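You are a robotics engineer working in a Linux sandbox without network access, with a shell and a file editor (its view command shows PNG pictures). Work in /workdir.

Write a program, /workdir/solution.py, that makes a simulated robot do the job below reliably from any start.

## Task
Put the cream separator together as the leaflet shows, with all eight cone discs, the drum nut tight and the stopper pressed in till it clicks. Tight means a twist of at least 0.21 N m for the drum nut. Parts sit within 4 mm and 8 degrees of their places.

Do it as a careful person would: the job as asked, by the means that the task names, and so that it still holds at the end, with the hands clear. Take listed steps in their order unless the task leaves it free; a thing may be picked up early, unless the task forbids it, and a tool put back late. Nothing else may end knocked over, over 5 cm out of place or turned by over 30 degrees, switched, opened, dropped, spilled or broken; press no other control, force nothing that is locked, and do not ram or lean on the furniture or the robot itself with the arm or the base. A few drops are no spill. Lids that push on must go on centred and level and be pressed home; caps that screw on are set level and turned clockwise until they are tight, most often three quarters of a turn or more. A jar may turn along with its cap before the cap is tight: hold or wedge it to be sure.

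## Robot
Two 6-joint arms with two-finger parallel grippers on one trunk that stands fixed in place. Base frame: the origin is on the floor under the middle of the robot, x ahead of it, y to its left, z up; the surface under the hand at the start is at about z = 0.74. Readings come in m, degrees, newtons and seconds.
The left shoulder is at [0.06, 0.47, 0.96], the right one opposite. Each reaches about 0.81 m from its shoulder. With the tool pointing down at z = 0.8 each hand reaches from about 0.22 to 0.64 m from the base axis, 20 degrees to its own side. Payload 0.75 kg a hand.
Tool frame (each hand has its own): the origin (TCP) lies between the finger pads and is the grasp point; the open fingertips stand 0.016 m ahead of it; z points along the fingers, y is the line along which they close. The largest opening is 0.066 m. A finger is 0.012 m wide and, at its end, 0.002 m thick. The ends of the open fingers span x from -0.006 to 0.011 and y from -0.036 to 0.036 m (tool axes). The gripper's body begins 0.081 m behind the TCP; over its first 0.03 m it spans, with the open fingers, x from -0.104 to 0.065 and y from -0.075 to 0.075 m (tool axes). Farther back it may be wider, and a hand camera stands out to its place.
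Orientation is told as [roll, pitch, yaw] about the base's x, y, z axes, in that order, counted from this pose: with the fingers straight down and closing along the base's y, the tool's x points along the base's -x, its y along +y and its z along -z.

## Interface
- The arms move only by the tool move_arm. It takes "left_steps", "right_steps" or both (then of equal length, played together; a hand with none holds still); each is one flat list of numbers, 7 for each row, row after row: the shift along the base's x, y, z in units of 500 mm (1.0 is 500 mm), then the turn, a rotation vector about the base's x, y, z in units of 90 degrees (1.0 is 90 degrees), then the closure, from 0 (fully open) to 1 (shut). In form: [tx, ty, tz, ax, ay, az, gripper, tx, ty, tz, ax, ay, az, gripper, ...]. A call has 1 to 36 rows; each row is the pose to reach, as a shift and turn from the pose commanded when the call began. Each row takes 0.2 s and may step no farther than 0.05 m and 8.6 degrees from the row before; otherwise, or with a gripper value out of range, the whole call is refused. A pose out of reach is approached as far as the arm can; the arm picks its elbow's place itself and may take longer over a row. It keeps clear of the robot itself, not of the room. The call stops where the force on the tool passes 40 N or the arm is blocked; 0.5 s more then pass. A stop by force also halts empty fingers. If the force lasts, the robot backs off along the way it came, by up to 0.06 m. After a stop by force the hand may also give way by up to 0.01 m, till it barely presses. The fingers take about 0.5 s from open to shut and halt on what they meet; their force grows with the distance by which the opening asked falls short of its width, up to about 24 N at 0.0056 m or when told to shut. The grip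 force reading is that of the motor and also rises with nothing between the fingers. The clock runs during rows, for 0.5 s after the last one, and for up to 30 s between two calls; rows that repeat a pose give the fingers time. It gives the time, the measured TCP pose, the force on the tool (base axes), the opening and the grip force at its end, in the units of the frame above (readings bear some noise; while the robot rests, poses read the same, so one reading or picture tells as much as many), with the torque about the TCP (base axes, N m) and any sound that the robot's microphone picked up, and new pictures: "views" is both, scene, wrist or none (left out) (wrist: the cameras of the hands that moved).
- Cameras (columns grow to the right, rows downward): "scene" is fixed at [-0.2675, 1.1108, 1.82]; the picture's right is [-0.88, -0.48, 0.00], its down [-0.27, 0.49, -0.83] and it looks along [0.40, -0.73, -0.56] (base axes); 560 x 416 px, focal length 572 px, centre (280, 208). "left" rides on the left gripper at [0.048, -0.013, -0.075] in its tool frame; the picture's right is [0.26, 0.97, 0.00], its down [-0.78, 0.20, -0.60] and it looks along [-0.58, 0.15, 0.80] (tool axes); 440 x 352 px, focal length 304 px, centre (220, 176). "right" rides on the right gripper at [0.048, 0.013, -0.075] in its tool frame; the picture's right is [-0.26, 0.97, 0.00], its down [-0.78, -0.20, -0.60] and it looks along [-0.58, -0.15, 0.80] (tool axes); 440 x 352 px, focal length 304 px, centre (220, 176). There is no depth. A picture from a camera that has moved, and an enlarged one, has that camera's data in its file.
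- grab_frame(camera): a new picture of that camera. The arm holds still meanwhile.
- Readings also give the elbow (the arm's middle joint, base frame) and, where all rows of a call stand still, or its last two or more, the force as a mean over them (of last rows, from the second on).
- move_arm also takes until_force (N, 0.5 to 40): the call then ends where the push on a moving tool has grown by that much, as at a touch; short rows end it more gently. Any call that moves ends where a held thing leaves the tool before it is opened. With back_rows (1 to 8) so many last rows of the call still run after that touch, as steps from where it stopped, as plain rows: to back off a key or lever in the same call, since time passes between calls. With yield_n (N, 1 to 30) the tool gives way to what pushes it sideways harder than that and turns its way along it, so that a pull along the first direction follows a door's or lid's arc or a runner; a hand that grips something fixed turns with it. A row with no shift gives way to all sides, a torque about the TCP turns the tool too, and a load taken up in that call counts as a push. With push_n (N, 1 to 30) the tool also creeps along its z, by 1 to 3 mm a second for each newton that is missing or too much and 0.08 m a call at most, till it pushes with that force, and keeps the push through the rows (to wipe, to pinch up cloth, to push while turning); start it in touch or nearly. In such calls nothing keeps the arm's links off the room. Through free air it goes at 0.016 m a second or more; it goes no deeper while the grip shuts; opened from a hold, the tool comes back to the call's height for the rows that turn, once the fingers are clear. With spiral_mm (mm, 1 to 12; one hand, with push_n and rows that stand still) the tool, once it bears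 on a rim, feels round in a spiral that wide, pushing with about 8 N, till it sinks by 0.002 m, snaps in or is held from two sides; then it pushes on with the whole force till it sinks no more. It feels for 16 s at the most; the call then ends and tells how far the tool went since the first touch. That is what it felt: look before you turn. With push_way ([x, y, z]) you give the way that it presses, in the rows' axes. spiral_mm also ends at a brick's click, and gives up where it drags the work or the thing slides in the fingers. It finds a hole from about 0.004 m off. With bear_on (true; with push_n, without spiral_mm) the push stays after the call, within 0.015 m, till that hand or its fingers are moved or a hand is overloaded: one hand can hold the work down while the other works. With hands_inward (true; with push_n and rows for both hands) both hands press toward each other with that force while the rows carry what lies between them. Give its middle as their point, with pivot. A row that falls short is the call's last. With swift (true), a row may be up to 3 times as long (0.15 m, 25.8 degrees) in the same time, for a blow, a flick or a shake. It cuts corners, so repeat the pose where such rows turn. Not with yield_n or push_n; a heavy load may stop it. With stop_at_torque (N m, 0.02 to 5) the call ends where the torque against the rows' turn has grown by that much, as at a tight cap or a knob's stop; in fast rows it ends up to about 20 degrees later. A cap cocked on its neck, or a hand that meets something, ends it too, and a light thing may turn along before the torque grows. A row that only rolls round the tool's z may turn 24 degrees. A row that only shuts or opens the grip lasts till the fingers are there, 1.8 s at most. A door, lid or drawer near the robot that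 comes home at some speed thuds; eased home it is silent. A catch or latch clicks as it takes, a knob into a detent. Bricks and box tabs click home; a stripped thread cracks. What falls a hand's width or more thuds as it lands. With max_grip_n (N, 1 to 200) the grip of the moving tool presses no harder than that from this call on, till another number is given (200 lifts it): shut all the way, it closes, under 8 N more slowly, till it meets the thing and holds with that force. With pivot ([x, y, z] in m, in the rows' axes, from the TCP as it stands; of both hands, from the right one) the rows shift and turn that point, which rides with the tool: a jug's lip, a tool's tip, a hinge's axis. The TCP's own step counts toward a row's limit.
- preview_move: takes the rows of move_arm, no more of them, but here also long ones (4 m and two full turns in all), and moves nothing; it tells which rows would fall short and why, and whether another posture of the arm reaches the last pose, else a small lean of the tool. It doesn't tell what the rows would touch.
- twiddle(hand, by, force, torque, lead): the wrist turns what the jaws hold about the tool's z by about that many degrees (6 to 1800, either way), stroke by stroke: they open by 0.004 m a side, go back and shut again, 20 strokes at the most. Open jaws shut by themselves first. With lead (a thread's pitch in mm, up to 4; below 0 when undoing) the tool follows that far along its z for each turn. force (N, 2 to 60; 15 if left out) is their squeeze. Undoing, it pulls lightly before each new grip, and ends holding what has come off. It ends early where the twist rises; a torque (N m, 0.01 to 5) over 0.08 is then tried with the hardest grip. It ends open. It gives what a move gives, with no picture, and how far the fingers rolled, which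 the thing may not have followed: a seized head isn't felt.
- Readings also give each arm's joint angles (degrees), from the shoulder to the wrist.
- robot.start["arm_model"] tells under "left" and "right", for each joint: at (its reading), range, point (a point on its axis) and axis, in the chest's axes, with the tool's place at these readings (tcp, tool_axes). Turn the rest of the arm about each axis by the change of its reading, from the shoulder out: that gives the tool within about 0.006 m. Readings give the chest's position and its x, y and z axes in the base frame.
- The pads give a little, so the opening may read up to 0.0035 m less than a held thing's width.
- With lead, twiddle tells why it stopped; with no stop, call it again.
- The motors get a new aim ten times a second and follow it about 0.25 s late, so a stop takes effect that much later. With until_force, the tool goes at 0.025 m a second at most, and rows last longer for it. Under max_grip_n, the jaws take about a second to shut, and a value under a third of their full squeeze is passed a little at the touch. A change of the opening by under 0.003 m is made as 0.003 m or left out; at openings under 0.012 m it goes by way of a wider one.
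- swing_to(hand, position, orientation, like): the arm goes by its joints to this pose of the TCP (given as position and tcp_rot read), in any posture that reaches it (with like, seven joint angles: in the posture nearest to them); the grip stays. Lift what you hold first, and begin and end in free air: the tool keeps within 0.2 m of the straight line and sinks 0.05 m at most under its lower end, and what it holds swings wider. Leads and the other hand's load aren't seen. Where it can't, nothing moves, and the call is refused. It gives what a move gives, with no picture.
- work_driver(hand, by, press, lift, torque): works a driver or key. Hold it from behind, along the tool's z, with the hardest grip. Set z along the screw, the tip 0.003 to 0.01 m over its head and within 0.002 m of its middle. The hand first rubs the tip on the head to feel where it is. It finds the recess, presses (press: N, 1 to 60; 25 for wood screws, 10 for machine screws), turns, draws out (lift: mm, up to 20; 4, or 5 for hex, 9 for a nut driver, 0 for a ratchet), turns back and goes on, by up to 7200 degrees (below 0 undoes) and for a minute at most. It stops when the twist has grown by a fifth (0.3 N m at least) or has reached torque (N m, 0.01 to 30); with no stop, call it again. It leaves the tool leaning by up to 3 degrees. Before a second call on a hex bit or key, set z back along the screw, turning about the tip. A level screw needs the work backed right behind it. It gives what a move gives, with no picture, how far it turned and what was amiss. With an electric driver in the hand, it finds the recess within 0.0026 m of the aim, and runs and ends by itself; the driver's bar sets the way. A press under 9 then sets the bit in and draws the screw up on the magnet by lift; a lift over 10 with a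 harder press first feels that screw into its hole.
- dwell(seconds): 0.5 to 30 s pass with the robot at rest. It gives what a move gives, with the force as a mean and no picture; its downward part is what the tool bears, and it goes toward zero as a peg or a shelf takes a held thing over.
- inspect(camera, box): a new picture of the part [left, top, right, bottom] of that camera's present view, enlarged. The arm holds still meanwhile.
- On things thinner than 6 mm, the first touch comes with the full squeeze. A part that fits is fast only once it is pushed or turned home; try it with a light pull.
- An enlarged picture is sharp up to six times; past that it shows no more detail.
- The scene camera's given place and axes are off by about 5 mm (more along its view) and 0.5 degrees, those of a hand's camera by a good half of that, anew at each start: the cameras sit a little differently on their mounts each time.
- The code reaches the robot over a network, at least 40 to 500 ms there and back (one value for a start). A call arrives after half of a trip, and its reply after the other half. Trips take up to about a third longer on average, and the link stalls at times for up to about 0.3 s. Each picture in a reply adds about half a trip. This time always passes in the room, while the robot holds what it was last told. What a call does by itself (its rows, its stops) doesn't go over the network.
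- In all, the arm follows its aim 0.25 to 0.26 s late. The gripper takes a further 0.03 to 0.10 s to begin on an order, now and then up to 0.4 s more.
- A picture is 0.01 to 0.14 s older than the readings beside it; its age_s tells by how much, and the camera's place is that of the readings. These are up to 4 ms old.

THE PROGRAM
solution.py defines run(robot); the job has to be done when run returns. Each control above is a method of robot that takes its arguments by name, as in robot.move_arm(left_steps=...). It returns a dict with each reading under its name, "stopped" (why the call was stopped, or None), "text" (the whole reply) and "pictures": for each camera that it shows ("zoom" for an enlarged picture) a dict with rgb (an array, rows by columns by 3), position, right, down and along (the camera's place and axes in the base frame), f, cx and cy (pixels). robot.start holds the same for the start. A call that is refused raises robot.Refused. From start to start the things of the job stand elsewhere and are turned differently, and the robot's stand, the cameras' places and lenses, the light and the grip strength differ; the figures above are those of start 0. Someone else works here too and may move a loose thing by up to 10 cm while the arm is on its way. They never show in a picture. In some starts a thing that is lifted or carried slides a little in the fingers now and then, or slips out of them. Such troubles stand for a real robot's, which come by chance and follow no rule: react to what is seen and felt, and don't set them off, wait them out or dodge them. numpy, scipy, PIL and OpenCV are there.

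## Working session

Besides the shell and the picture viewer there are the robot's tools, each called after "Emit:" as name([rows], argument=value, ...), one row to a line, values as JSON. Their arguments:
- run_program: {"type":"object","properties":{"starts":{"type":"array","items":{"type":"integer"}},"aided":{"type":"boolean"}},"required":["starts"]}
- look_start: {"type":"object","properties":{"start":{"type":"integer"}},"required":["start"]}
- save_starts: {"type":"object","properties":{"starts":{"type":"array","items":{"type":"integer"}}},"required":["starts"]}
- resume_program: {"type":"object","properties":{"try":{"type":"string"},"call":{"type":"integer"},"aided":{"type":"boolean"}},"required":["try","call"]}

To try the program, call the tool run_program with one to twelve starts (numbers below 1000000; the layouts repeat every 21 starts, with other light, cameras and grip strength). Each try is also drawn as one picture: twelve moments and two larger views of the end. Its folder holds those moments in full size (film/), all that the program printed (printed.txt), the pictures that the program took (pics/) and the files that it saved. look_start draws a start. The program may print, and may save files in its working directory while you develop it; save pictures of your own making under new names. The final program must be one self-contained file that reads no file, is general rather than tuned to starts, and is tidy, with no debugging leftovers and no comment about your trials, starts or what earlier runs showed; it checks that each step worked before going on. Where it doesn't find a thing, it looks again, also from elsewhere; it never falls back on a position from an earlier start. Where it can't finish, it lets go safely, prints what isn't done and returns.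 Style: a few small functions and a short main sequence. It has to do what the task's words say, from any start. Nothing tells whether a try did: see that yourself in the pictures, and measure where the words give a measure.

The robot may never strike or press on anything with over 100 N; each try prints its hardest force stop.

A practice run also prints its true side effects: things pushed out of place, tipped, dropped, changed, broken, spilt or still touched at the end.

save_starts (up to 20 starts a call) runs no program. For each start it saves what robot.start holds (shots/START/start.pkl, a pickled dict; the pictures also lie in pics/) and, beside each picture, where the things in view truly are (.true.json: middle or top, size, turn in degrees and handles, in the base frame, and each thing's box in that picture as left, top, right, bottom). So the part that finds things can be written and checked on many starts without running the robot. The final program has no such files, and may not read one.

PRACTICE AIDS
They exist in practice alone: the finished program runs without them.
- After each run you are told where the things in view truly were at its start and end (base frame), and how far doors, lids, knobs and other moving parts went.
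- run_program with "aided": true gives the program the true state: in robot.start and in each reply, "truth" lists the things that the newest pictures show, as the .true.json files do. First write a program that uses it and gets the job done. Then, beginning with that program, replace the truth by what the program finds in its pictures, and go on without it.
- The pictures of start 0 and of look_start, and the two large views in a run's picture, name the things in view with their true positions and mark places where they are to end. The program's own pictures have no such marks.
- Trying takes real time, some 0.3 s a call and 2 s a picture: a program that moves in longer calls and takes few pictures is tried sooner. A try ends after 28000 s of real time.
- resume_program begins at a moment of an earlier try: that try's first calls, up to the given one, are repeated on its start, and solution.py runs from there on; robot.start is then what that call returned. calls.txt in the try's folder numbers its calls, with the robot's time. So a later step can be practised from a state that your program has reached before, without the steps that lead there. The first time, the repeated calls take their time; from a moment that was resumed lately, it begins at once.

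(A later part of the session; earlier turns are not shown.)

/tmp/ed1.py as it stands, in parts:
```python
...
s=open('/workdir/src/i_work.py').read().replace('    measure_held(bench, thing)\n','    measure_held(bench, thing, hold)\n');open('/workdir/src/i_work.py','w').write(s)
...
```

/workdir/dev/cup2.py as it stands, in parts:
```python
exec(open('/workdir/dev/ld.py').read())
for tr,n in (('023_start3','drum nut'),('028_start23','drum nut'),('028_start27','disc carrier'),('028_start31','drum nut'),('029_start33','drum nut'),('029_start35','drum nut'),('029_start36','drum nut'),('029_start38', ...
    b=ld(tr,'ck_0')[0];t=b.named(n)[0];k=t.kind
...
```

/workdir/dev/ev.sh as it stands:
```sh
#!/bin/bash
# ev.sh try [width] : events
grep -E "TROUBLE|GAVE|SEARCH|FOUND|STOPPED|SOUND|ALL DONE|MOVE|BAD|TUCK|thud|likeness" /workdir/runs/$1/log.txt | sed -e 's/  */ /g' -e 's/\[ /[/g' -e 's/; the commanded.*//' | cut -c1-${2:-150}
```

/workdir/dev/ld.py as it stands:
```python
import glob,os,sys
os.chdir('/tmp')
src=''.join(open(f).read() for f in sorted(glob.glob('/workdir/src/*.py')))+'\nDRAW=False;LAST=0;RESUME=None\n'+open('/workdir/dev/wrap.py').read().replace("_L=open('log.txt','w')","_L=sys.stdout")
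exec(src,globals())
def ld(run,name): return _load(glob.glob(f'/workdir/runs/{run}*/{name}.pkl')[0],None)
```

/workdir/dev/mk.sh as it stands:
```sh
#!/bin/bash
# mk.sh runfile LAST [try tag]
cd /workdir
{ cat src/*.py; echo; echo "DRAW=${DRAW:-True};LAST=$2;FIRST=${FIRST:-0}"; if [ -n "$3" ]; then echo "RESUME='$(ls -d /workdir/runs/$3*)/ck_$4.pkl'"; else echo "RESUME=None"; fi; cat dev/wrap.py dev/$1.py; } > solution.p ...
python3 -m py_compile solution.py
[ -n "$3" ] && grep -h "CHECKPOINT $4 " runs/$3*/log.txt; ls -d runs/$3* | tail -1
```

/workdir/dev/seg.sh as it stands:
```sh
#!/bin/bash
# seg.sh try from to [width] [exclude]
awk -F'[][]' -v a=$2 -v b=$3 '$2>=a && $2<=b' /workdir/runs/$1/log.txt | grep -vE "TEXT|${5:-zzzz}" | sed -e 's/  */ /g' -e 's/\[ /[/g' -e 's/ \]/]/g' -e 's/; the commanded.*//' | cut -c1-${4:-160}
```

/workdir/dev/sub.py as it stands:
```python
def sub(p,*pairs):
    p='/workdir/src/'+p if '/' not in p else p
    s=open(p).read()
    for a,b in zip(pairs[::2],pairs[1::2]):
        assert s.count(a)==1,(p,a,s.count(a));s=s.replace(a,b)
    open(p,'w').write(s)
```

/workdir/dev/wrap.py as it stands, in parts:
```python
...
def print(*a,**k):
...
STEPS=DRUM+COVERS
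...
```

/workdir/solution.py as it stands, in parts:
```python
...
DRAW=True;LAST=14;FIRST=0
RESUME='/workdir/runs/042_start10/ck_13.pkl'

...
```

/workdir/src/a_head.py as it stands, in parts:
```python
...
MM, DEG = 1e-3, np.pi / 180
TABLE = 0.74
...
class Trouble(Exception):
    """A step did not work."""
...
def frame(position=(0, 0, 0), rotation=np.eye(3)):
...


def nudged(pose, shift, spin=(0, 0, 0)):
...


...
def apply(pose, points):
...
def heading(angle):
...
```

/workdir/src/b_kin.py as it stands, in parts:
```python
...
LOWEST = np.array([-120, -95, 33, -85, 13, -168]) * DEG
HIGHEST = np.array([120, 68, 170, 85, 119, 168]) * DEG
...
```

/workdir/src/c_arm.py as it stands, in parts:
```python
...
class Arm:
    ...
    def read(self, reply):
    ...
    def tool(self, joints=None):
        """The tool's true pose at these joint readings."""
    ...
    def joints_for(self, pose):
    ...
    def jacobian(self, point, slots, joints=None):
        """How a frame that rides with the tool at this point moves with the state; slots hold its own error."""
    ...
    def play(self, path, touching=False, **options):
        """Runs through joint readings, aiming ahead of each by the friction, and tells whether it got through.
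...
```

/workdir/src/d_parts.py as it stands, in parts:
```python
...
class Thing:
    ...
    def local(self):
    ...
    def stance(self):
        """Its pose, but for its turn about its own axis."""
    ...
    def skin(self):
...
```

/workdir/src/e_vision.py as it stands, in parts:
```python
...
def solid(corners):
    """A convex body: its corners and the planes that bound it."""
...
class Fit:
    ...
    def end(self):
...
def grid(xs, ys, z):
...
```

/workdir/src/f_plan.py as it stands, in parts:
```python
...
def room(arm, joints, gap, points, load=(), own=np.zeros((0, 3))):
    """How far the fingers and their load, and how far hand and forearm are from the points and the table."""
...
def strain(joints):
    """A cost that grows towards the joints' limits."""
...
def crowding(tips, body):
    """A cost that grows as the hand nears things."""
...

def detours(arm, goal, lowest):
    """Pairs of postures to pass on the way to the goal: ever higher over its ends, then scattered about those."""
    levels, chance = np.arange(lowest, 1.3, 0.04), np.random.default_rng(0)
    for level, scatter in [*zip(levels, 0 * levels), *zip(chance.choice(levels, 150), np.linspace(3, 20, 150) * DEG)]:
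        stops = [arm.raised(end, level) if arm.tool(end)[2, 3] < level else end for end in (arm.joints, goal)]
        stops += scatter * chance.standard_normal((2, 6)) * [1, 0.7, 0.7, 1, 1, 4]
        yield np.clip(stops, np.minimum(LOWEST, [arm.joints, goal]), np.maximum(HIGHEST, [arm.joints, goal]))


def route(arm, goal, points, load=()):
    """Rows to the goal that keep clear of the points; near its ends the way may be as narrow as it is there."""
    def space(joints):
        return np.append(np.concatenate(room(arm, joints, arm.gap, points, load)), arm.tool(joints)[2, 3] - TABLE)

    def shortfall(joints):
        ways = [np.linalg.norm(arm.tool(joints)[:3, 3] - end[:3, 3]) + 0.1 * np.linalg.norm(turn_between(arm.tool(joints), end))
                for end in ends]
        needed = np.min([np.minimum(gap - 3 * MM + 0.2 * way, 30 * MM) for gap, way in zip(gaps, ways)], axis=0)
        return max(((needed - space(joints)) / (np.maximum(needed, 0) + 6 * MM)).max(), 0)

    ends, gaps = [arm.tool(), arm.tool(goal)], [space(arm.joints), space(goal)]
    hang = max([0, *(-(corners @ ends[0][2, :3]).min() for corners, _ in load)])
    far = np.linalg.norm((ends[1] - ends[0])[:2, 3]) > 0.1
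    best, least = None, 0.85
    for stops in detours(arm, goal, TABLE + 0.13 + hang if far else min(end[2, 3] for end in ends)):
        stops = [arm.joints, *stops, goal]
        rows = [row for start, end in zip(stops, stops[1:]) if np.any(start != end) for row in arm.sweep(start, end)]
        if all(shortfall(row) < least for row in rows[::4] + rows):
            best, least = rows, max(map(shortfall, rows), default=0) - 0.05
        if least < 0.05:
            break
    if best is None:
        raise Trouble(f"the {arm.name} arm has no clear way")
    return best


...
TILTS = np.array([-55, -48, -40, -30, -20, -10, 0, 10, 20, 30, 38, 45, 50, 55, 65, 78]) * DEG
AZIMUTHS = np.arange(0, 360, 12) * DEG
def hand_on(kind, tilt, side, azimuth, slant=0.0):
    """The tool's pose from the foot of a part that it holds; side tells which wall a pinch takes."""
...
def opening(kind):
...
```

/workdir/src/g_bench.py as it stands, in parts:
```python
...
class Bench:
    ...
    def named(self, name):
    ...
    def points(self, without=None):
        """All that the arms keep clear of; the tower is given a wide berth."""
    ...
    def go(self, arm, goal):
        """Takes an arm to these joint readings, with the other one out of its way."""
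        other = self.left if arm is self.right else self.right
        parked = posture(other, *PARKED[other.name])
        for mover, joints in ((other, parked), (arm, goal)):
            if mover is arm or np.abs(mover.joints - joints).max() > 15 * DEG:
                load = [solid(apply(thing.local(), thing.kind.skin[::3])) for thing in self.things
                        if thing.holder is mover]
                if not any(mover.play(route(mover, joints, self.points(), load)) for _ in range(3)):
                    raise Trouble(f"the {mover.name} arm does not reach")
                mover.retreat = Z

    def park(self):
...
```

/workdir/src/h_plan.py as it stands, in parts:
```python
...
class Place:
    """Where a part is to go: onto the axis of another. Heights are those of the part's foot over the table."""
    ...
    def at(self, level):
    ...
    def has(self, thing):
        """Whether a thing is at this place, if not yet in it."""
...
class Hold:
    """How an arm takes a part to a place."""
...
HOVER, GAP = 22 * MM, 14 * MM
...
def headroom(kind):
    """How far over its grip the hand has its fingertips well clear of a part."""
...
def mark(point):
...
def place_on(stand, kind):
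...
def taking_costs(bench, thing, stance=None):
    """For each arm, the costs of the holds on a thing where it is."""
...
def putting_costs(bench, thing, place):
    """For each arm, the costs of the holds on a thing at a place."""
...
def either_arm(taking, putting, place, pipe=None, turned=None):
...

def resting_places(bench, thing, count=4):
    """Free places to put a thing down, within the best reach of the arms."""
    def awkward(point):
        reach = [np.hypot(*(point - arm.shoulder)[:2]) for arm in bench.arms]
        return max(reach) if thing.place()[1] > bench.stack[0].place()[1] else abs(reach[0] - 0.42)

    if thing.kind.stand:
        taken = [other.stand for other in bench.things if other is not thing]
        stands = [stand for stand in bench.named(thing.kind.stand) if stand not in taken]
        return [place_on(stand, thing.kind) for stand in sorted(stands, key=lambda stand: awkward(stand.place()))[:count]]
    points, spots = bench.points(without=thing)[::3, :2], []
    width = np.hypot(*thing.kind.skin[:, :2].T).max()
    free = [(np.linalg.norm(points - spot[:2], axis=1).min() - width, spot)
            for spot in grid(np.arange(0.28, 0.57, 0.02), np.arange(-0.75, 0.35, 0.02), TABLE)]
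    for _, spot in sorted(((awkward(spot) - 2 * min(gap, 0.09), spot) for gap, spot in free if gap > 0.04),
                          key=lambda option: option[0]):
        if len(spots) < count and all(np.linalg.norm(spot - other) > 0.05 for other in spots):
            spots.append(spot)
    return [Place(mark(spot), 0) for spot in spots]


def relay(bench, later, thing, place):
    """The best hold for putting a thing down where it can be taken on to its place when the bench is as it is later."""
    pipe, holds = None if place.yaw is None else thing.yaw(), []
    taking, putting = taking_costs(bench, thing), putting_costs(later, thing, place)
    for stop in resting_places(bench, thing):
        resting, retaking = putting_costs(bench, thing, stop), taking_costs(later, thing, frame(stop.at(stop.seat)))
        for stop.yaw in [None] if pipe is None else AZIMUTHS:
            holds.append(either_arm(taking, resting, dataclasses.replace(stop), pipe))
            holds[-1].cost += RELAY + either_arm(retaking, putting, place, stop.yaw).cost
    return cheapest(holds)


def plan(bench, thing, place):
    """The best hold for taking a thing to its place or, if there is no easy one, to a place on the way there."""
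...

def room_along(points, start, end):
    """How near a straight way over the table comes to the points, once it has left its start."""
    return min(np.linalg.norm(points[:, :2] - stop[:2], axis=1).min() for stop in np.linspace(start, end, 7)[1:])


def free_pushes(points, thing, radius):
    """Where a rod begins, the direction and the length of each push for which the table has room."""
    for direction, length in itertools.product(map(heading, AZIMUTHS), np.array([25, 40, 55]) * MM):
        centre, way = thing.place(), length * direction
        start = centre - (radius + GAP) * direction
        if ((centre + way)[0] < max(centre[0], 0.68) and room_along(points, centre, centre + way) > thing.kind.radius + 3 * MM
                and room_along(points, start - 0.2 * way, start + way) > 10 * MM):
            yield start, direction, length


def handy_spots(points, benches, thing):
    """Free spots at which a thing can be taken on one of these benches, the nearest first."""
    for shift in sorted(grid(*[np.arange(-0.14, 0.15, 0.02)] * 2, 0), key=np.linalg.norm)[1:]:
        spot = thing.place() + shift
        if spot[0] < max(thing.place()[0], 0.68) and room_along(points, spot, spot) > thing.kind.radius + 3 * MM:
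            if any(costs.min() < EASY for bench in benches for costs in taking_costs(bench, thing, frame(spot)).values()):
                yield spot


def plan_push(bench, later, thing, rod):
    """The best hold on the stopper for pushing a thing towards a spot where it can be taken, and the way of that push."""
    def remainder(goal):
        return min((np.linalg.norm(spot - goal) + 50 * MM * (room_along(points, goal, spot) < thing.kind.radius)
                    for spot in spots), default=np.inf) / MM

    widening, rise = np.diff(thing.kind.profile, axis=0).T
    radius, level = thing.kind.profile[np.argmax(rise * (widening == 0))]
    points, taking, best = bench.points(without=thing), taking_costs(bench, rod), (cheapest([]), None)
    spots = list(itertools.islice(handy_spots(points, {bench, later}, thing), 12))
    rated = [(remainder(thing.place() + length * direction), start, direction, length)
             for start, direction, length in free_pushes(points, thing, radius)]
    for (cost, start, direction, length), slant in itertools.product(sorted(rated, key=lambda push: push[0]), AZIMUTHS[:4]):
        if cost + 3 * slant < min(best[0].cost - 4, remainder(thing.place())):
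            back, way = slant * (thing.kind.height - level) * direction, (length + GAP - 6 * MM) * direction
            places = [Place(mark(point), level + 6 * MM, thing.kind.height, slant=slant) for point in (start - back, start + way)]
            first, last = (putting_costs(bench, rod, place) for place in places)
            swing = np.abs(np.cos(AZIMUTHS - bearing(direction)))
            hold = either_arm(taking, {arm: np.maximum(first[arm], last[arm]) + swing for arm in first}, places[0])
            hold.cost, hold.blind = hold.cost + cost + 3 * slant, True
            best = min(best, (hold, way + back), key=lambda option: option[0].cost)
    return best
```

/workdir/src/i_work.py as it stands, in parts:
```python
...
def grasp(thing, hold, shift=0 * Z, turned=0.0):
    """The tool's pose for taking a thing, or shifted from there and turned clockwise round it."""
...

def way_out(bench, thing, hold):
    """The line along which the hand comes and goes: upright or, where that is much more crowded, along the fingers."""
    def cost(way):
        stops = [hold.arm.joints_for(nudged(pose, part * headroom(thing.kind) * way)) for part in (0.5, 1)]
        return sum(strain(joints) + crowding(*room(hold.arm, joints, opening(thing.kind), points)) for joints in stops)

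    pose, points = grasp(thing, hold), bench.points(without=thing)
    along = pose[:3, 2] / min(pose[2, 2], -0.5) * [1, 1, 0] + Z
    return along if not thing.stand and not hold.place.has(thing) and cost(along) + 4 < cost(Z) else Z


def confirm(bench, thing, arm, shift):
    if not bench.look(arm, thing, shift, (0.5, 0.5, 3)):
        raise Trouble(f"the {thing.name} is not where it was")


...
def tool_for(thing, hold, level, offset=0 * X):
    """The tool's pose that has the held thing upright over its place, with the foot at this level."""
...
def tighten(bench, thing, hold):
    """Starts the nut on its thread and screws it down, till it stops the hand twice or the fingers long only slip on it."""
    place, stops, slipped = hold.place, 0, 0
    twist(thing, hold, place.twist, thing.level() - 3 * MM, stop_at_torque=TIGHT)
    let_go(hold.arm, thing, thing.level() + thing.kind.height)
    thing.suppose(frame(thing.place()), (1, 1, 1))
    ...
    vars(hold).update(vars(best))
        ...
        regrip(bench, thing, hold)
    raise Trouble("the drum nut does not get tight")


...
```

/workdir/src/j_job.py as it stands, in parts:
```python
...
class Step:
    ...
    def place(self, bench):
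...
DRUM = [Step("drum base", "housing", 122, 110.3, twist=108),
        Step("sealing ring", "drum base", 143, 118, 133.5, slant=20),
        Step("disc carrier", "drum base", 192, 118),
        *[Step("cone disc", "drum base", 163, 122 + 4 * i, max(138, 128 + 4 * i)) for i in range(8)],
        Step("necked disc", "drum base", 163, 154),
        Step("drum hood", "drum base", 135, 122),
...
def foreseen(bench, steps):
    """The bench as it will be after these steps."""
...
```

View /workdir/runs/044_start10/film.png

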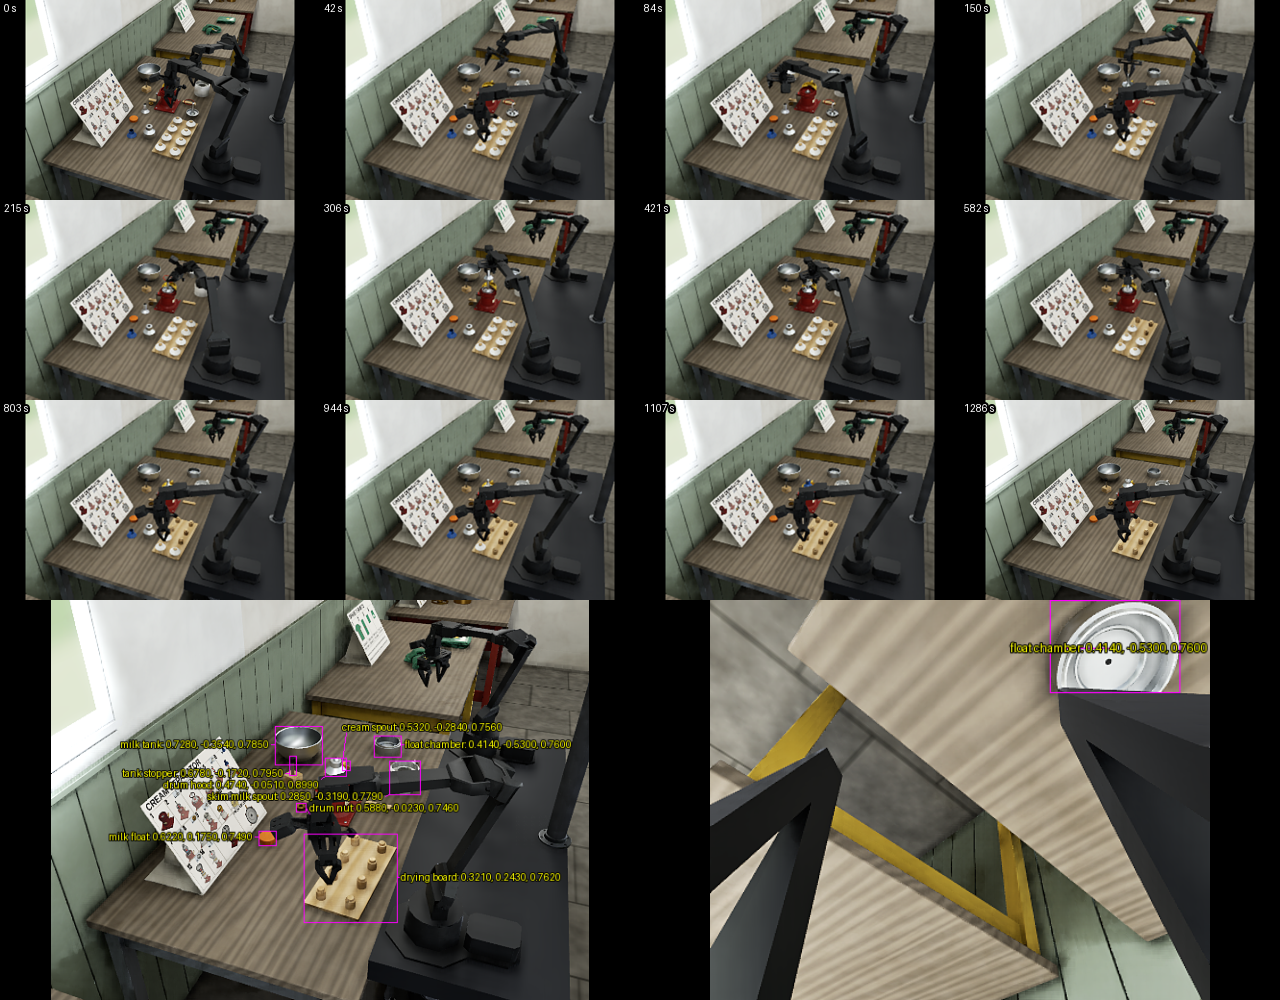

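```bash
cd /workdir; grep -E "^ *(665|666|667|691|692|693)\b" runs/044_start10/calls.txt | cut -c1-400; cat > /tmp/t.py <<'EOF'
exec(open('/workdir/dev/ld.py').read())
b,arm,pic,thing,a=ld('044_start10','v_0665')[:5]
print((arm.joints/DEG).round(1), arm.reply['left_joint angles'] if 'left_joint angles' in arm.reply else '')
st=DRUM[-1];pl=st.place(b);h=Hold(0,55*DEG,1,300*DEG,0,arm,pl)
goal=arm.joints_for(tool_for(thing,h,pl.top+HOVER));load=[solid(apply(thing.local(),thing.kind.skin[::3]))]
rows=route(arm,goal,b.points(),load)
for r in rows[:12]:
    tips,body=room(arm,r,arm.gap,b.points(),load)
    J=arm.jacobian(arm.tool(r)[:3,3],arm.mount,r)[:,arm.zero]
    print((r/DEG).round(),(arm.tool(r)[:3,3]*1000).round(),(tips.min()/MM).round(),(body/MM).round(),np.abs(np.linalg.inv(J.T)[:3]).sum(1).round(0))
b,arm,pic,thing,a=ld('044_start10','v_0668')[:5]
print((arm.joints/DEG).round(1),arm.tool()[:3,3]*1000)
EOF
python3 /tmp/t.py
```

```text
665 1241.1 s move_arm
666 1244.3 s move_arm
667 1245.8 s move_arm
691 1269.9 s move_arm
692 1271.4 s move_arm
693 1272.4 s move_arm
[-37.6  63.6  57.4 -71.4  19.9  84.6] [37.6, 63.7, 0.0, 57.3, 71.1, 19.9, -84.4]
[-37.  63.  57. -70.  21.  82.] [578.  -7. 774.] 4.0 [-2. 21. 28. 25. 83.] [29. 24. 10.]
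[-36.  61.  56. -67.  22.  76.] [590.  -0. 794.] 22.0 [ 7. 37. 42. 38. 98.] [29. 23. 10.]
[-35.  60.  55. -65.  23.  70.] [601.   7. 815.] 37.0 [ 18.  53.  54.  50. 121.] [28. 22. 10.]
[-33.  58.  54. -62.  25.  65.] [612.  15. 835.] 51.0 [ 28.  59.  64.  60. 146.] [28. 21.  9.]
[-32.  57.  53. -59.  26.  59.] [623.  25. 855.] 65.0 [ 39.  64.  77.  71. 150.] [27. 20.  9.]
[-31.  56.  53. -56.  28.  53.] [633.  35. 875.] 89.0 [ 53.  78.  98.  84. 150.] [27. 19.  9.]
[-30.  54.  52. -54.  29.  48.] [642.  47. 894.] 100.0 [ 80.  93. 100. 100. 150.] [27. 19. 10.]
[-28.  53.  51. -51.  30.  42.] [651.  59. 914.] 100.0 [100. 100. 100. 100. 150.] [26. 18. 10.]
[-27.  51.  50. -48.  32.  36.] [660.  72. 933.] 100.0 [100. 100. 100. 100. 150.] [26. 17. 10.]
[-26.  50.  49. -46.  33.  31.] [668.  86. 952.] 100.0 [100. 100. 100. 100. 150.] [26. 17. 10.]
[-25.  48.  48. -43.  35.  25.] [675. 101. 971.] 100.0 [100. 100. 100. 100. 150.] [26. 16. 11.]
[-24.  47.  47. -40.  36.  19.] [682. 116. 990.] 100.0 [100. 100. 100. 100. 150.] [25. 16. 11.]
[-35.5  60.8  56.9 -61.1  24.8  65.7] [580.4   5.5 786.4]
```

```bash
cd /workdir; cat > /tmp/t.py <<'EOF'
exec(open('/workdir/dev/ld.py').read())
for lim4,lim3,lim5 in ((85,33,13),(135,33,13),(135,26,13),(135,26,8)):
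    LOWEST[3],HIGHEST[3],LOWEST[2],LOWEST[4]=-lim4*DEG,lim4*DEG,lim3*DEG,lim5*DEG
    print('limits',lim4,lim3,lim5)
    for tr,name in (('042_start10','drum nut'),('042_start3','drum nut'),('042_start12','drum nut'),('029_start36','drum nut'),('029_start36','float'),('042_start17','necked disc'),('042_start6','disc carrier')):
        b=ld(tr,'ck_0')[0];t=b.named(name)[0];k=[s.name for s in STEPS].index(name)
        out=[]
        for bb in (b,foreseen(b,STEPS[:k])):
            arm,c=min(taking_costs(bb,t).items(),key=lambda x:x[1].min());i,j,a=np.unravel_index(c.argmin(),c.shape)
            q=arm.joints_for(t.stance()@hand_on(t.kind,TILTS[i],1,AZIMUTHS[a]))
            out.append(f'{arm.name} {c.min():.1f} t{TILTS[i]/DEG:.0f} az{AZIMUTHS[a]/DEG:.0f} {(q/DEG).round()}' if c.min()<np.inf else '-')
        print('  ',tr,name,' | '.join(out))
EOF
python3 /tmp/t.py; grep -n "85" /tmp/src_bak*/b_kin.py | head; ls /workdir /workdir/dev
```

```text
limits 85 33 13
   042_start10 drum nut - | left 61.9 t55 az300 [-38.  65.  56. -77.  18.  90.]
   042_start3 drum nut - | -
   042_start12 drum nut - | -
   029_start36 drum nut - | -
   029_start36 float right 3.8 t38 az12 [20. 67. 42. -7. 33. 20.] | -
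   042_start17 necked disc - | -
   042_start6 disc carrier - | -
limits 135 33 13
   042_start10 drum nut - | left 61.8 t55 az300 [-38.  65.  56. -77.  18.  90.]
   042_start3 drum nut - | -
   042_start12 drum nut - | -
   029_start36 drum nut - | -
   029_start36 float right 3.8 t38 az12 [20. 67. 42. -7. 33. 20.] | -
   042_start17 necked disc - | -
   042_start6 disc carrier - | -
limits 135 26 13
   042_start10 drum nut - | left 61.8 t55 az300 [-38.  65.  56. -77.  18.  90.]
   042_start3 drum nut - | -
   042_start12 drum nut - | -
   029_start36 drum nut - | -
   029_start36 float right 3.7 t38 az12 [20. 67. 42. -7. 33. 20.] | -
   042_start17 necked disc - | -
   042_start6 disc carrier - | -
limits 135 26 8
   042_start10 drum nut - | left 61.6 t55 az300 [-38.  65.  56. -77.  18.  90.]
   042_start3 drum nut - | -
   042_start12 drum nut - | -
   029_start36 drum nut - | -
   029_start36 float right 3.7 t38 az12 [20. 67. 42. -7. 33. 20.] | -
   042_start17 necked disc - | -
   042_start6 disc carrier - | -
/tmp/src_bak1/b_kin.py:6:LOWEST = np.array([-120, -95, 33, -85, 13, -168]) * DEG
/tmp/src_bak1/b_kin.py:7:HIGHEST = np.array([120, 68, 170, 85, 119, 168]) * DEG
/tmp/src_bak2/b_kin.py:6:LOWEST = np.array([-120, -95, 33, -85, 13, -168]) * DEG
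/tmp/src_bak2/b_kin.py:7:HIGHEST = np.array([120, 68, 170, 85, 119, 168]) * DEG
/tmp/src_bak3/b_kin.py:6:LOWEST = np.array([-120, -95, 33, -85, 13, -168]) * DEG
/tmp/src_bak3/b_kin.py:7:HIGHEST = np.array([120, 68, 170, 85, 119, 168]) * DEG
/tmp/src_bak4/b_kin.py:6:LOWEST = np.array([-120, -95, 33, -85, 13, -168]) * DEG
/tmp/src_bak4/b_kin.py:7:HIGHEST = np.array([120, 68, 170, 85, 119, 168]) * DEG
/tmp/src_bak5/b_kin.py:6:LOWEST = np.array([-120, -95, 33, -85, 13, -168]) * DEG
/tmp/src_bak5/b_kin.py:7:HIGHEST = np.array([120, 68, 170, 85, 119, 168]) * DEG
/workdir:
__pycache__
dev
pics
runs
shots
solution.py
src
start0

/workdir/dev:
a1.py
a2.py
a3.py
a4.py
a5.py
a6.py
a7.py
a8.py
a9.py
b1.py
b2.py
c1.py
c2.py
c3.py
c4.py
c5.py
c6.py
c7.py
c8.py
cage.py
cams0.pkl
cup.py
cup2.py
d1.py
d2.py
d3.py
d4.py
dry.py
dv.py
dw.py
e1.py
e2.py
e3.py
e4.py
e5.py
e6.py
ev.sh
explib.py
feas.py
geo.py
ld.py
lf.py
lg.sh
lie.py
m.png
m2.png
m3.png
map.py
map2.py
maps.py
marg.py
mk.sh
mont.py
nut.sh
off.py
poses1.pkl
pp.py
pushopts.py
r1.py
r10.py
r11.py
r12.py
r2.py
r3.py
r4.py
r5.py
r6.py
r7.py
r8.py
r9.py
refit.py
seg.sh
sf.py
shape.py
shape2.py
sub.py
sv.py
t1.py
takemap.py
th1.npy
top.py
wrap.py
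```

```bash
cd /workdir; cat > /tmp/t.py <<'EOF'
exec(open('/workdir/dev/ld.py').read())
b=ld('042_start10','ck_13')[0];t=b.named('drum nut')[0];pts=b.points(without=t)
print(t.place(),b.stack[0].place())
for tilt,az in ((55,300),(55,296),(52,298),(60,296),(60,300),(50,300),(45,304)):
  h=Hold(0,tilt*DEG,1,az*DEG,0,b.left,DRUM[-1].place(b));pose=grasp(t,h)
  print('tilt',tilt,'az',az)
  for slope in (0,0.7,1.43,2.5):
    way=Z-slope*heading(h.taking)
    s=''
    for part in (0,0.33,0.66,1,1.5):
        j=b.left.joints_for(nudged(pose,part*headroom(t.kind)*way));tips,body=room(b.left,j,opening(t.kind),pts)
        s+=f' | q2 {j[1]/DEG:.0f} q4 {j[3]/DEG:.0f} q5 {j[4]/DEG:.0f} t{tips.min()/MM:.0f} b{body.min()/MM:.0f}'
    print('  ',slope,s)
EOF
python3 /tmp/t.py
```

```text
[ 0.6 -0.   0.7] [ 0.5 -0.   0.7]
tilt 55 az 300
   0  | q2 65 q4 -78 q5 18 t2 b0 | q2 64 q4 -76 q5 18 t-0 b-3 | q2 62 q4 -74 q5 18 t-4 b-6 | q2 61 q4 -72 q5 18 t-4 b-6 | q2 59 q4 -69 q5 19 t-2 b-1
   0.7  | q2 65 q4 -78 q5 18 t2 b0 | q2 62 q4 -80 q5 18 t-1 b-1 | q2 60 q4 -83 q5 18 t1 b0 | q2 57 q4 -84 q5 18 t3 b4 | q2 54 q4 -86 q5 18 t8 b14
   1.43  | q2 65 q4 -78 q5 18 t2 b0 | q2 61 q4 -85 q5 18 t0 b3 | q2 58 q4 -90 q5 18 t7 b6 | q2 54 q4 -95 q5 19 t13 b15 | q2 49 q4 -100 q5 20 t23 b35
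   2.5  | q2 65 q4 -78 q5 18 t2 b0 | q2 59 q4 -91 q5 18 t6 b6 | q2 54 q4 -100 q5 19 t13 b16 | q2 50 q4 -107 q5 21 t20 b32 | q2 44 q4 -113 q5 23 t40 b46
tilt 55 az 296
   0  | q2 66 q4 -75 q5 22 t3 b4 | q2 65 q4 -74 q5 23 t1 b0 | q2 64 q4 -72 q5 23 t-0 b-2 | q2 62 q4 -71 q5 23 t-1 b-2 | q2 61 q4 -68 q5 24 t2 b3
   0.7  | q2 66 q4 -75 q5 22 t3 b4 | q2 64 q4 -77 q5 22 t2 b4 | q2 61 q4 -79 q5 23 t6 b4 | q2 59 q4 -80 q5 23 t8 b8 | q2 55 q4 -81 q5 23 t13 b19
   1.43  | q2 66 q4 -75 q5 22 t3 b4 | q2 62 q4 -80 q5 22 t6 b6 | q2 59 q4 -85 q5 23 t12 b9 | q2 55 q4 -88 q5 23 t19 b20 | q2 50 q4 -92 q5 24 t27 b41
   2.5  | q2 66 q4 -75 q5 22 t3 b4 | q2 60 q4 -85 q5 22 t8 b9 | q2 56 q4 -93 q5 23 t13 b22 | q2 51 q4 -98 q5 24 t20 b32 | q2 45 q4 -104 q5 27 t43 b47
tilt 52 az 298
   0  | q2 66 q4 -63 q5 21 t-1 b-0 | q2 64 q4 -62 q5 22 t-0 b-4 | q2 63 q4 -60 q5 22 t-3 b-5 | q2 62 q4 -59 q5 22 t-3 b-4 | q2 60 q4 -57 q5 23 t-1 b1
   0.7  | q2 66 q4 -63 q5 21 t-1 b-0 | q2 63 q4 -65 q5 21 t-1 b-2 | q2 61 q4 -67 q5 21 t1 b1 | q2 58 q4 -69 q5 21 t4 b4 | q2 55 q4 -70 q5 21 t9 b16
   1.43  | q2 66 q4 -63 q5 21 t-1 b-0 | q2 62 q4 -69 q5 21 t1 b1 | q2 58 q4 -74 q5 20 t7 b7 | q2 54 q4 -79 q5 20 t14 b15 | q2 50 q4 -84 q5 21 t23 b36
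   2.5  | q2 66 q4 -63 q5 21 t-1 b-0 | q2 60 q4 -74 q5 20 t5 b5 | q2 55 q4 -84 q5 20 t13 b19 | q2 50 q4 -91 q5 21 t20 b36 | q2 44 q4 -98 q5 23 t43 b52
tilt 60 az 296
   0  | q2 66 q4 -95 q5 23 t3 b-5 | q2 65 q4 -93 q5 23 t5 b4 | q2 64 q4 -92 q5 23 t2 b0 | q2 62 q4 -90 q5 23 t2 b1 | q2 60 q4 -88 q5 23 t3 b4
   0.7  | q2 66 q4 -95 q5 23 t3 b-5 | q2 64 q4 -96 q5 23 t6 b4 | q2 61 q4 -98 q5 24 t9 b7 | q2 59 q4 -99 q5 24 t11 b10 | q2 55 q4 -100 q5 25 t15 b21
   1.43  | q2 66 q4 -95 q5 23 t3 b-5 | q2 63 q4 -99 q5 24 t9 b4 | q2 59 q4 -103 q5 25 t14 b14 | q2 56 q4 -105 q5 26 t20 b22 | q2 51 q4 -108 q5 27 t30 b38
   2.5  | q2 66 q4 -95 q5 23 t3 b-5 | q2 61 q4 -103 q5 25 t8 b4 | q2 56 q4 -109 q5 26 t13 b14 | q2 52 q4 -112 q5 28 t21 b23 | q2 46 q4 -115 q5 31 t42 b37
tilt 60 az 300
   0  | q2 65 q4 -102 q5 19 t3 b-5 | q2 64 q4 -101 q5 19 t2 b2 | q2 63 q4 -99 q5 19 t-3 b-2 | q2 61 q4 -97 q5 19 t-2 b-3 | q2 59 q4 -94 q5 19 t-1 b-1
   0.7  | q2 65 q4 -102 q5 19 t3 b-5 | q2 63 q4 -104 q5 19 t3 b3 | q2 60 q4 -106 q5 20 t3 b3 | q2 58 q4 -107 q5 20 t6 b7 | q2 54 q4 -108 q5 21 t11 b16
   1.43  | q2 65 q4 -102 q5 19 t3 b-5 | q2 61 q4 -108 q5 20 t4 b4 | q2 58 q4 -112 q5 21 t10 b10 | q2 55 q4 -115 q5 22 t16 b16 | q2 50 q4 -118 q5 24 t24 b38
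   2.5  | q2 65 q4 -102 q5 19 t3 b-5 | q2 60 q4 -112 q5 21 t7 b4 | q2 55 q4 -118 q5 23 t13 b14 | q2 51 q4 -123 q5 25 t21 b23 | q2 45 q4 -126 q5 28 t38 b37
tilt 50 az 300
   0  | q2 66 q4 -54 q5 21 t-1 b-4 | q2 64 q4 -53 q5 21 t-2 b-8 | q2 63 q4 -51 q5 21 t-6 b-8 | q2 62 q4 -50 q5 22 t-6 b-7 | q2 60 q4 -48 q5 23 t-3 b-1
   0.7  | q2 66 q4 -54 q5 21 t-1 b-4 | q2 63 q4 -56 q5 20 t-2 b-6 | q2 60 q4 -58 q5 20 t-2 b-2 | q2 58 q4 -60 q5 20 t1 b1 | q2 54 q4 -62 q5 20 t6 b13
   1.43  | q2 66 q4 -54 q5 21 t-1 b-4 | q2 61 q4 -60 q5 19 t-3 b-3 | q2 58 q4 -66 q5 19 t4 b4 | q2 54 q4 -71 q5 18 t10 b12 | q2 49 q4 -77 q5 18 t20 b32
   2.5  | q2 66 q4 -54 q5 21 t-1 b-4 | q2 59 q4 -66 q5 19 t2 b1 | q2 54 q4 -76 q5 18 t12 b15 | q2 49 q4 -85 q5 18 t20 b31 | q2 43 q4 -95 q5 19 t41 b56
tilt 45 az 304
   0  | q2 66 q4 -32 q5 23 t-3 b-10 | q2 65 q4 -31 q5 24 t-5 b-10 | q2 64 q4 -30 q5 24 t-8 b-11 | q2 62 q4 -30 q5 25 t-9 b-11 | q2 61 q4 -28 q5 26 t-8 b-7
   0.7  | q2 66 q4 -32 q5 23 t-3 b-10 | q2 63 q4 -34 q5 22 t-5 b-10 | q2 60 q4 -35 q5 21 t-7 b-10 | q2 58 q4 -36 q5 21 t-6 b-4 | q2 54 q4 -38 q5 20 t1 b8
   1.43  | q2 66 q4 -32 q5 23 t-3 b-10 | q2 61 q4 -36 q5 21 t-4 b-9 | q2 57 q4 -40 q5 19 t-4 b-5 | q2 54 q4 -45 q5 18 t2 b5 | q2 48 q4 -51 q5 17 t13 b25
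   2.5  | q2 66 q4 -32 q5 23 t-3 b-10 | q2 59 q4 -40 q5 19 t-5 b-6 | q2 54 q4 -50 q5 16 t5 b4 | q2 49 q4 -60 q5 15 t17 b22 | q2 42 q4 -74 q5 14 t37 b58
```

```bash
cd /workdir; python3 - <<'EOF'
exec(open('dev/sub.py').read())
sub('b_kin.py','33, -85, 13','33, -120, 13','170, 85, 119','170, 120, 119')
s=open('src/i_work.py').read()
i,j=s.index('def way_out'),s.index('def confirm')
s=s[:i]+'''def line_up(bench, thing, hold):
    """The line along which the hand comes and goes.

    It is upright or, where that is crowded, runs along the fingers, which may also come a little more from the side.
    """
    def cost(way, swerve):
        stops = [arm.joints_for(grasp(thing, hold, part * headroom(kind) * way, swerve)) for part in (0, 0.5, 1)]
        return sum(strain(joints) + crowding(*room(arm, joints, opening(kind), points)) for joints in stops)

    arm, kind, points = hold.arm, thing.kind, bench.points(without=thing)
    if thing.stand or hold.place.has(thing):
        return Z
    along = Z - np.tan(np.clip(hold.tilt, -60 * DEG, 60 * DEG)) * heading(hold.taking)
    way, swerve = min(itertools.product((Z, along), (0, 4 * DEG, -4 * DEG)),
                      key=lambda option: cost(*option) + 4 * (option[0] is along) + 4 * bool(option[1]))
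    hold.taking -= swerve
    return way


'''+s[j:]
s=s.replace('way_out(','line_up(')
open('src/i_work.py','w').write(s)
EOF
sed -i 's/way_out(/line_up(/' dev/dry.py
cat > /tmp/t.py <<'EOF'
exec(open('/workdir/dev/ld.py').read())
b=ld('029_start36','ck_0')[0];t=b.named('float')[0];later=foreseen(b,STEPS[:17]);pl=STEPS[17].place(later)
print(t.place(),plan(later,t,pl).cost,relay(b,later,t,pl))
taking, putting = taking_costs(b, t), putting_costs(later, t, pl)
print([c.min(axis=(1,2)).round(1) for c in taking.values()],[c.min(axis=(1,2)).round(1) for c in putting.values()])
for stop in resting_places(b, t):
    resting, retaking = putting_costs(b, t, stop), taking_costs(later, t, frame(stop.at(stop.seat)))
    print(stop.at(0).round(2).tolist(),either_arm(taking,resting,stop).cost,either_arm(retaking,putting,pl).cost)
print(b.named('drum nut')[0].place())
EOF
python3 /tmp/t.py
```

```text
[ 0.7 -0.2  0.7] inf Hold(cost=np.float64(inf), tilt=np.float64(-0.9599310885968813), side=1, taking=np.float64(0.0), putting=np.float64(0.0), arm=<__main__.Arm object at 0x7f4ae2b10ad0>, place=Place(anchor=<__main__.Thing object at 0x7f4afbb05760>, seat=0, top=0, entry=0, release=0, yaw=None, twist=0, slant=0, fasten=None), blind=False)
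[array([ inf,  inf,  inf,  inf,  inf,  inf,  inf,  inf,  inf,  inf,  3.8, 30.7,  inf,  inf,  inf,  inf]), array([inf, inf, inf, inf, inf, inf, inf, inf, inf, inf, inf, inf, inf, inf, inf, inf])] [array([inf, inf, 2.6, 1.3, 0.9, 0.7, 0.7, 0.6, 0.8, 1. , 1.5, 2.4, 3.8, inf, inf, inf]), array([inf, inf, inf, inf, inf, inf, inf, inf, inf, inf, inf, inf, inf, inf, inf, inf])]
[0.3, 0.31, 0.74] inf inf
[0.36, 0.31, 0.74] inf inf
[0.42, 0.31, 0.74] inf inf
[0.48, 0.29, 0.74] inf inf
[ 0.7 -0.3  0.7]
```

```bash
cd /workdir; python3 - <<'EOF'
exec(open('dev/sub.py').read())
s=open('src/h_plan.py').read()
i,j=s.index('def resting_places'),s.index('def relay')
s=s[:i]+'''def resting_places(bench, thing, count=4):
    """Free places to put a thing down: within the best reach of the right arm and, from the left side, of both arms."""
    def for_right(point):
        return abs(np.hypot(*(point - bench.right.shoulder)[:2]) - 0.42)

    def for_both(point):
        return max(np.hypot(*(point - arm.shoulder)[:2]) for arm in bench.arms)

    if thing.kind.stand:
        taken = [other.stand for other in bench.things if other is not thing]
        free = [(0, place_on(stand, thing.kind)) for stand in bench.named(thing.kind.stand) if stand not in taken]
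    else:
        points, width = bench.points(without=thing)[::3], np.hypot(*thing.kind.skin[:, :2].T).max()
        gaps = [(room_along(points, spot, spot) - width, spot)
                for spot in grid(np.arange(0.28, 0.57, 0.02), np.arange(-0.75, 0.35, 0.02), TABLE)]
        free = [(min(gap, 0.09), Place(mark(spot), 0)) for gap, spot in gaps if gap > 0.04]
    places = []
    for awkward in (for_right, for_both)[:1 + int(thing.place()[1] > bench.stack[0].place()[1])]:
        wanted = len(places) + count
        for _, place in sorted(free, key=lambda option: awkward(option[1].at(0)) - 2 * option[0]):
            if len(places) < wanted and all(np.linalg.norm(place.at(0) - other.at(0)) > 0.05 for other in places):
                places.append(place)
    return places


'''+s[j:]
k,l=s.index('def room_along'),s.index('def free_pushes')
ra=s[k:l];s=s[:k]+s[l:]
s=s.replace('def resting_places',ra+'def resting_places')
s=s.replace('''        gaps = [(room_along(points, spot, spot) - width, spot)''','''        gaps = [(room_at(points, spot) - width, spot)''').replace('room_along(points, spot, spot)','room_at(points, spot)')
s=s.replace(ra,'''def room_at(points, spot):
    """How near the points come to a spot, as seen from above."""
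    return np.linalg.norm(points[:, :2] - spot[:2], axis=1).min()


def room_along(points, start, end):
    return min(room_at(points, spot) for spot in np.linspace(start, end, 7)[1:])


''')
open('src/h_plan.py','w').write(s)
sub('g_bench.py','''                if not any(mover.play(route(mover, joints, self.points(), load)) for _ in range(3)):
                    raise Trouble(f"the {mover.name} arm does not reach")
                mover.retreat = Z
''','''                travel(mover, joints, self.points(), load)
''')
sub('f_plan.py','''def detours(arm, goal, lowest):
    """Pairs of postures to pass on the way to the goal: ever higher over its ends, then scattered about those."""
    levels, chance = np.arange(lowest, 1.3, 0.04), np.random.default_rng(0)
    for level, scatter in [*zip(levels, 0 * levels), *zip(chance.choice(levels, 150), np.linspace(3, 20, 150) * DEG)]:
''','''def detours(arm, goal, lowest, attempt):
    """Pairs of postures to pass on the way to the goal: ever higher over its ends, then scattered about those."""
    levels, chance = np.arange(lowest, 1.3, 0.04), np.random.default_rng(attempt)
    plain = levels[:0] if attempt else levels
    for level, scatter in [*zip(plain, 0 * plain), *zip(chance.choice(levels, 150), np.linspace(3, 20, 150) * DEG)]:
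''','def route(arm, goal, points, load=()):','def route(arm, goal, points, load=(), attempt=0):',
'min(end[2, 3] for end in ends)):','min(end[2, 3] for end in ends), attempt):',
'''    return best


# ---------------------------------------------------------------- choosing''','''    return best


def travel(arm, goal, points, load=()):
    """Takes an arm to these joint readings. Where it does not get through, it tries another way."""
    for attempt in range(3):
        try:
            if arm.play(route(arm, goal, points, load, attempt)):
                arm.retreat = Z
                return
        except Trouble as trouble:
            print(trouble)
    raise Trouble(f"the {arm.name} arm does not get there")


# ---------------------------------------------------------------- choosing''')
EOF
(NOROUTE=1 python3 dev/dry.py 029_start36 042_start12 042_start17 > /tmp/b.txt 2>&1 &) ; DRAW=True dev/mk.sh r1 14 042_start10 13
```

```text
[644] CHECKPOINT 13 958s
runs/042_start10
```

Emit:
resume_program(try="042_start10", call=644, aided=true)

```text
start 10: the program ran to its end; ended at 1628 s after 226 calls; force stops 0; side effects: none; picture: runs/045_start10/film.png
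truly, at the start (base frame, m): drum base middle [0.29, -0.007, 0.787], turned -144.0 degrees; sealing ring middle [0.342, -0.119, 0.754], turned -90.0 degrees; disc carrier middle [0.59, 0.064, 0.769], turned 10.0 degrees; cone disc middle [0.288, 0.375, 0.771], turned -94.0 degrees; cone disc middle [0.281, 0.289, 0.771], turned -94.0 degrees; cone disc middle [0.275, 0.204, 0.771], turned -94.0 degrees; cone disc middle [0.268, 0.118, 0.771], turned -94.0 degrees; cone disc middle [0.373, 0.369, 0.771], turned -94.0 degrees; cone disc middle [0.367, 0.283, 0.771], turned -94.0 degrees; cone disc middle [0.361, 0.197, 0.771], turned -94.0 degrees; cone disc middle [0.354, 0.111, 0.771], turned -94.0 degrees; necked top disc middle [0.573, 0.311, 0.759], turned 114.0 degrees; drum hood middle [0.474, 0.282, 0.777], turned -111.0 degrees; skim milk spout middle [0.285, -0.319, 0.779], turned -101.0 degrees; cream spout middle [0.532, -0.284, 0.756], turned -85.0 degrees; milk float middle [0.622, 0.175, 0.749], turned 47.0 degrees
truly, at the end (base frame, m): drum base middle [0.473, -0.05, 0.897], turned 178.0 degrees; drum hood middle [0.473, -0.05, 0.899], turned 98.0 degrees; skim milk spout middle [0.285, -0.319, 0.779], turned -101.0 degrees; cream spout middle [0.532, -0.284, 0.756], turned -85.0 degrees; float chamber middle [0.414, -0.53, 0.76], turned 134.0 degrees; milk float middle [0.622, 0.175, 0.749], turned 47.0 degrees; milk tank middle [0.728, -0.354, 0.785], turned -82.0 degrees; drum nut middle [0.473, -0.05, 0.943], turned 45.0 degrees; tank stopper middle [0.678, -0.172, 0.795], turned -110.0 degrees; drying board middle [0.321, 0.243, 0.762], turned -94.0 degrees
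truly, parts that move: cream separator crank turns from 0 (shut) to 360 (open) degrees: 0 at the start, 0 to 0 on the way, 0 at the end
```

```bash
cd /workdir; cat /tmp/b.txt; dev/seg.sh 045_start10 644 672 190 | head -30; dev/ev.sh 045_start10 130
```

```text
== 029_start36 housing [0.524, -0.303, 0.74]
   push drum nut [0.68, -0.31] [-20.  62.] cost 30.2 tilt 10 az 0 24 17s
   push drum nut [0.66, -0.26] [ 5. 50.] cost 6.6 tilt 10 az 0 0 15s
   float [0.73, -0.24] right cost 7.3 tilt 38 az 12 72 to mark [0.34, -0.75]
   --
   disc carrier [0.55, 0.04] right cost 6.8 tilt 38 az 36 288 to drum base [0.52, -0.3]
   necked disc [0.53, 0.14] left cost 5.8 tilt 10 az 336 312 to mark [0.5, 0.05]
   --
   200s
== 042_start12 housing [0.526, -0.207, 0.74]
   push drum nut [0.69, -0.15] [ -7. -65.] cost 65.5 tilt 30 az 12 48 21s
   push drum nut [0.69, -0.21] [-24. -42.] cost 10.4 tilt -48 az 228 240 13s
   float [0.72, -0.28] right cost 6.5 tilt 38 az 348 60 to mark [0.5, -0.75]
   --
   disc carrier [0.62, 0.08] left cost 5.0 tilt 30 az 324 288 to mark [0.34, -0.15]
   drum hood [0.53, 0.25] left cost 3.5 tilt 20 az 324 240 to mark [0.28, -0.11]
   drum nut [0.67, -0.24] right cost 4.5 tilt -30 az 240 300 to drum base [0.53, -0.21]
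   --
   181s
== 042_start17 housing [0.527, -0.202, 0.74]
   push necked disc [0.69, -0.14] [-42.  47.] cost 52.9 tilt 45 az 336 36 15s
   push necked disc [0.66, -0.1] [-42.  47.] cost 9.8 tilt 38 az 12 36 17s
   --
   disc carrier [0.63, 0.03] left cost 6.5 tilt 45 az 324 264 to mark [0.32, -0.15]
   necked disc [0.62, -0.06] right cost 6.2 tilt 50 az 0 312 to drum base [0.53, -0.2]
   drum hood [0.54, 0.2] left cost 3.5 tilt 20 az 336 252 to mark [0.28, -0.11]
   --
   float [0.63, 0.18] left cost 3.9 tilt 20 az 336 276 to mark [0.3, -0.13]
   221s
[644] CHECKPOINT 13 0s
[644] STEP 13 drum nut
[644] MOVE drum nut [0.581, -0.017, 0.74] left cost 43.7 tilt 55 side 1 az 300 0 to drum base [0.472, -0.046]
[645] grip 66.0 -> 66.1 0.0 moved [-1.7 0.6 -2.2]
[648] go left [-35. 55. 72. -89. 23. 107.] err [0.3 0.3 -1.1] 5.4s
[649] look l free sup 0.77/312 ch [-0.4 0.2 -0.1 -0.4 -0. 0.1] drum nut rel [108.9 29.2 -0.2] lean [-0.1 0.6] | hous:0.43/293/2
[649] truth [0.583, -0.022, 0.746] [0.74, 0.752] yaw 11.0 tilt 0 est [0.5808, -0.017, 0.7455] 0
[650] straight to z 29.6 err [0.6 1.8 -0.1] F [-10.2, 9.4, 6.3] gap 47.0 
[653] settle [0.6 1.9 -0.2] -> [-0.3 -0.9 0.1] rot [-0.2 -0.4 -0.8] calls 3 F [-5.9, 4.8, 6.4]
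[654] straight to z 17.9 err [1.1 1.2 0.7] F [-12.1, 8.5, 7.2] gap 47.0 
[655] settle [1.1 1.3 0.6] -> [-0.4 -0.8 1.] rot [-0.3 -0.2 -0.1] calls 1 F [-8.5, 7.3, 8.6]
[656] look l free sup 0.65/364 ch [-0.2 0.3 -0.1 -0.3 -0.1 -2.6] drum nut rel [108.8 29.5 -0.3] lean [-0.2 0.9] | 
[656] truth [0.583, -0.022, 0.746] [0.74, 0.752] yaw 11.0 tilt 0 est [0.5806, -0.0167, 0.7454] -3
[661] settle [0.3 -0.9 0.8] -> [-0.6 -1.3 0.8] rot [0.5 0.2 -0.9] calls 5 F [-1.0, 0.1, 3.5]
[662] grip 0.0 -> 29.6 28.6 moved [-0.3 -0.2 0.1]
[664] look l held sup 0.69/317 ch [-0. -0.3 -0.3 -0.3 1.1 0.1] drum nut rel [88.7 54.3 19.5] lean [0.7 -0.] | hous:0.46/193/1
[664] truth [0.564, 0.002, 0.766] [0.759, 0.772] yaw 6.0 tilt 0 est [0.5606, 0.008, 0.7652] -2
[666] go left [-65. 50. 42. 51. 67. -74.] err [-0.6 -0.2 -0.8] 6.6s
[667] look l held sup 0.65/319 ch [2. -0. 1. -0. 6.1 -0.1] drum nut rel [-0.7 0.6 222.5] lean [6.1 -0.1] | 
[667] truth [0.474, -0.05, 0.969] [0.962, 0.976] yaw 71.0 tilt 3 est [0.4718, -0.0457, 0.9682] 63
[668] straight to z 231.8 err [3.6 3.2 -4.1] F [9.8, -20.0, -1.5] gap 29.6 foot 207.3
[669] look l held sup 0.66/318 ch [0.4 -0.1 -0.7 -0.2 0.6 0.1] drum nut rel [2.9 4.4 207.2] lean [0.9 -0.4] | 
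[669] truth [0.478, -0.047, 0.954] [0.947, 0.961] yaw 72.0 tilt 3 est [0.4749, -0.042, 0.9529] 63
[670] settle [2.5 3.6 -2.8] -> [-0. 0.3 0.5] rot [0.1 -0.1 0.3] calls 1 F [5.3, -12.9, -3.1]
[670] settle [-0. 0.3 0.] -> [-0. 0.3 0.] rot [0.1 -0.1 0.3] calls 0 F [5.3, -12.9, -3.1]
[671] straight to z 222.2 err [-0.9 -1. 4.9] F [7.6, -16.6, -1.1] gap 29.6 foot 206.9
[644] MOVE drum nut [0.581, -0.017, 0.74] left cost 43.7 tilt 55 side 1 az 300 0 to drum base [0.472, -0.046]
[853] STOPPED stopped in row 3 (right hand): the torque grew by the amount asked
[860] STOPPED stopped in row 8 (right hand): the torque grew by the amount asked
[866] MOVED True drum nut rel [0.5 0.7 196.8] lean [-1.2 -0.9] yaw -33 aside 0.2 over -0.3
[866] ALL DONE
```

```bash
cd /workdir; cp -r src /tmp/src_bak7; DRAW=True dev/mk.sh r1 20; df -h /workdir | tail -1; du -sh runs
```

```text
runs/045_start10
/dev/vda        252G  9.5G   72G  12% /
7.9G	runs
```

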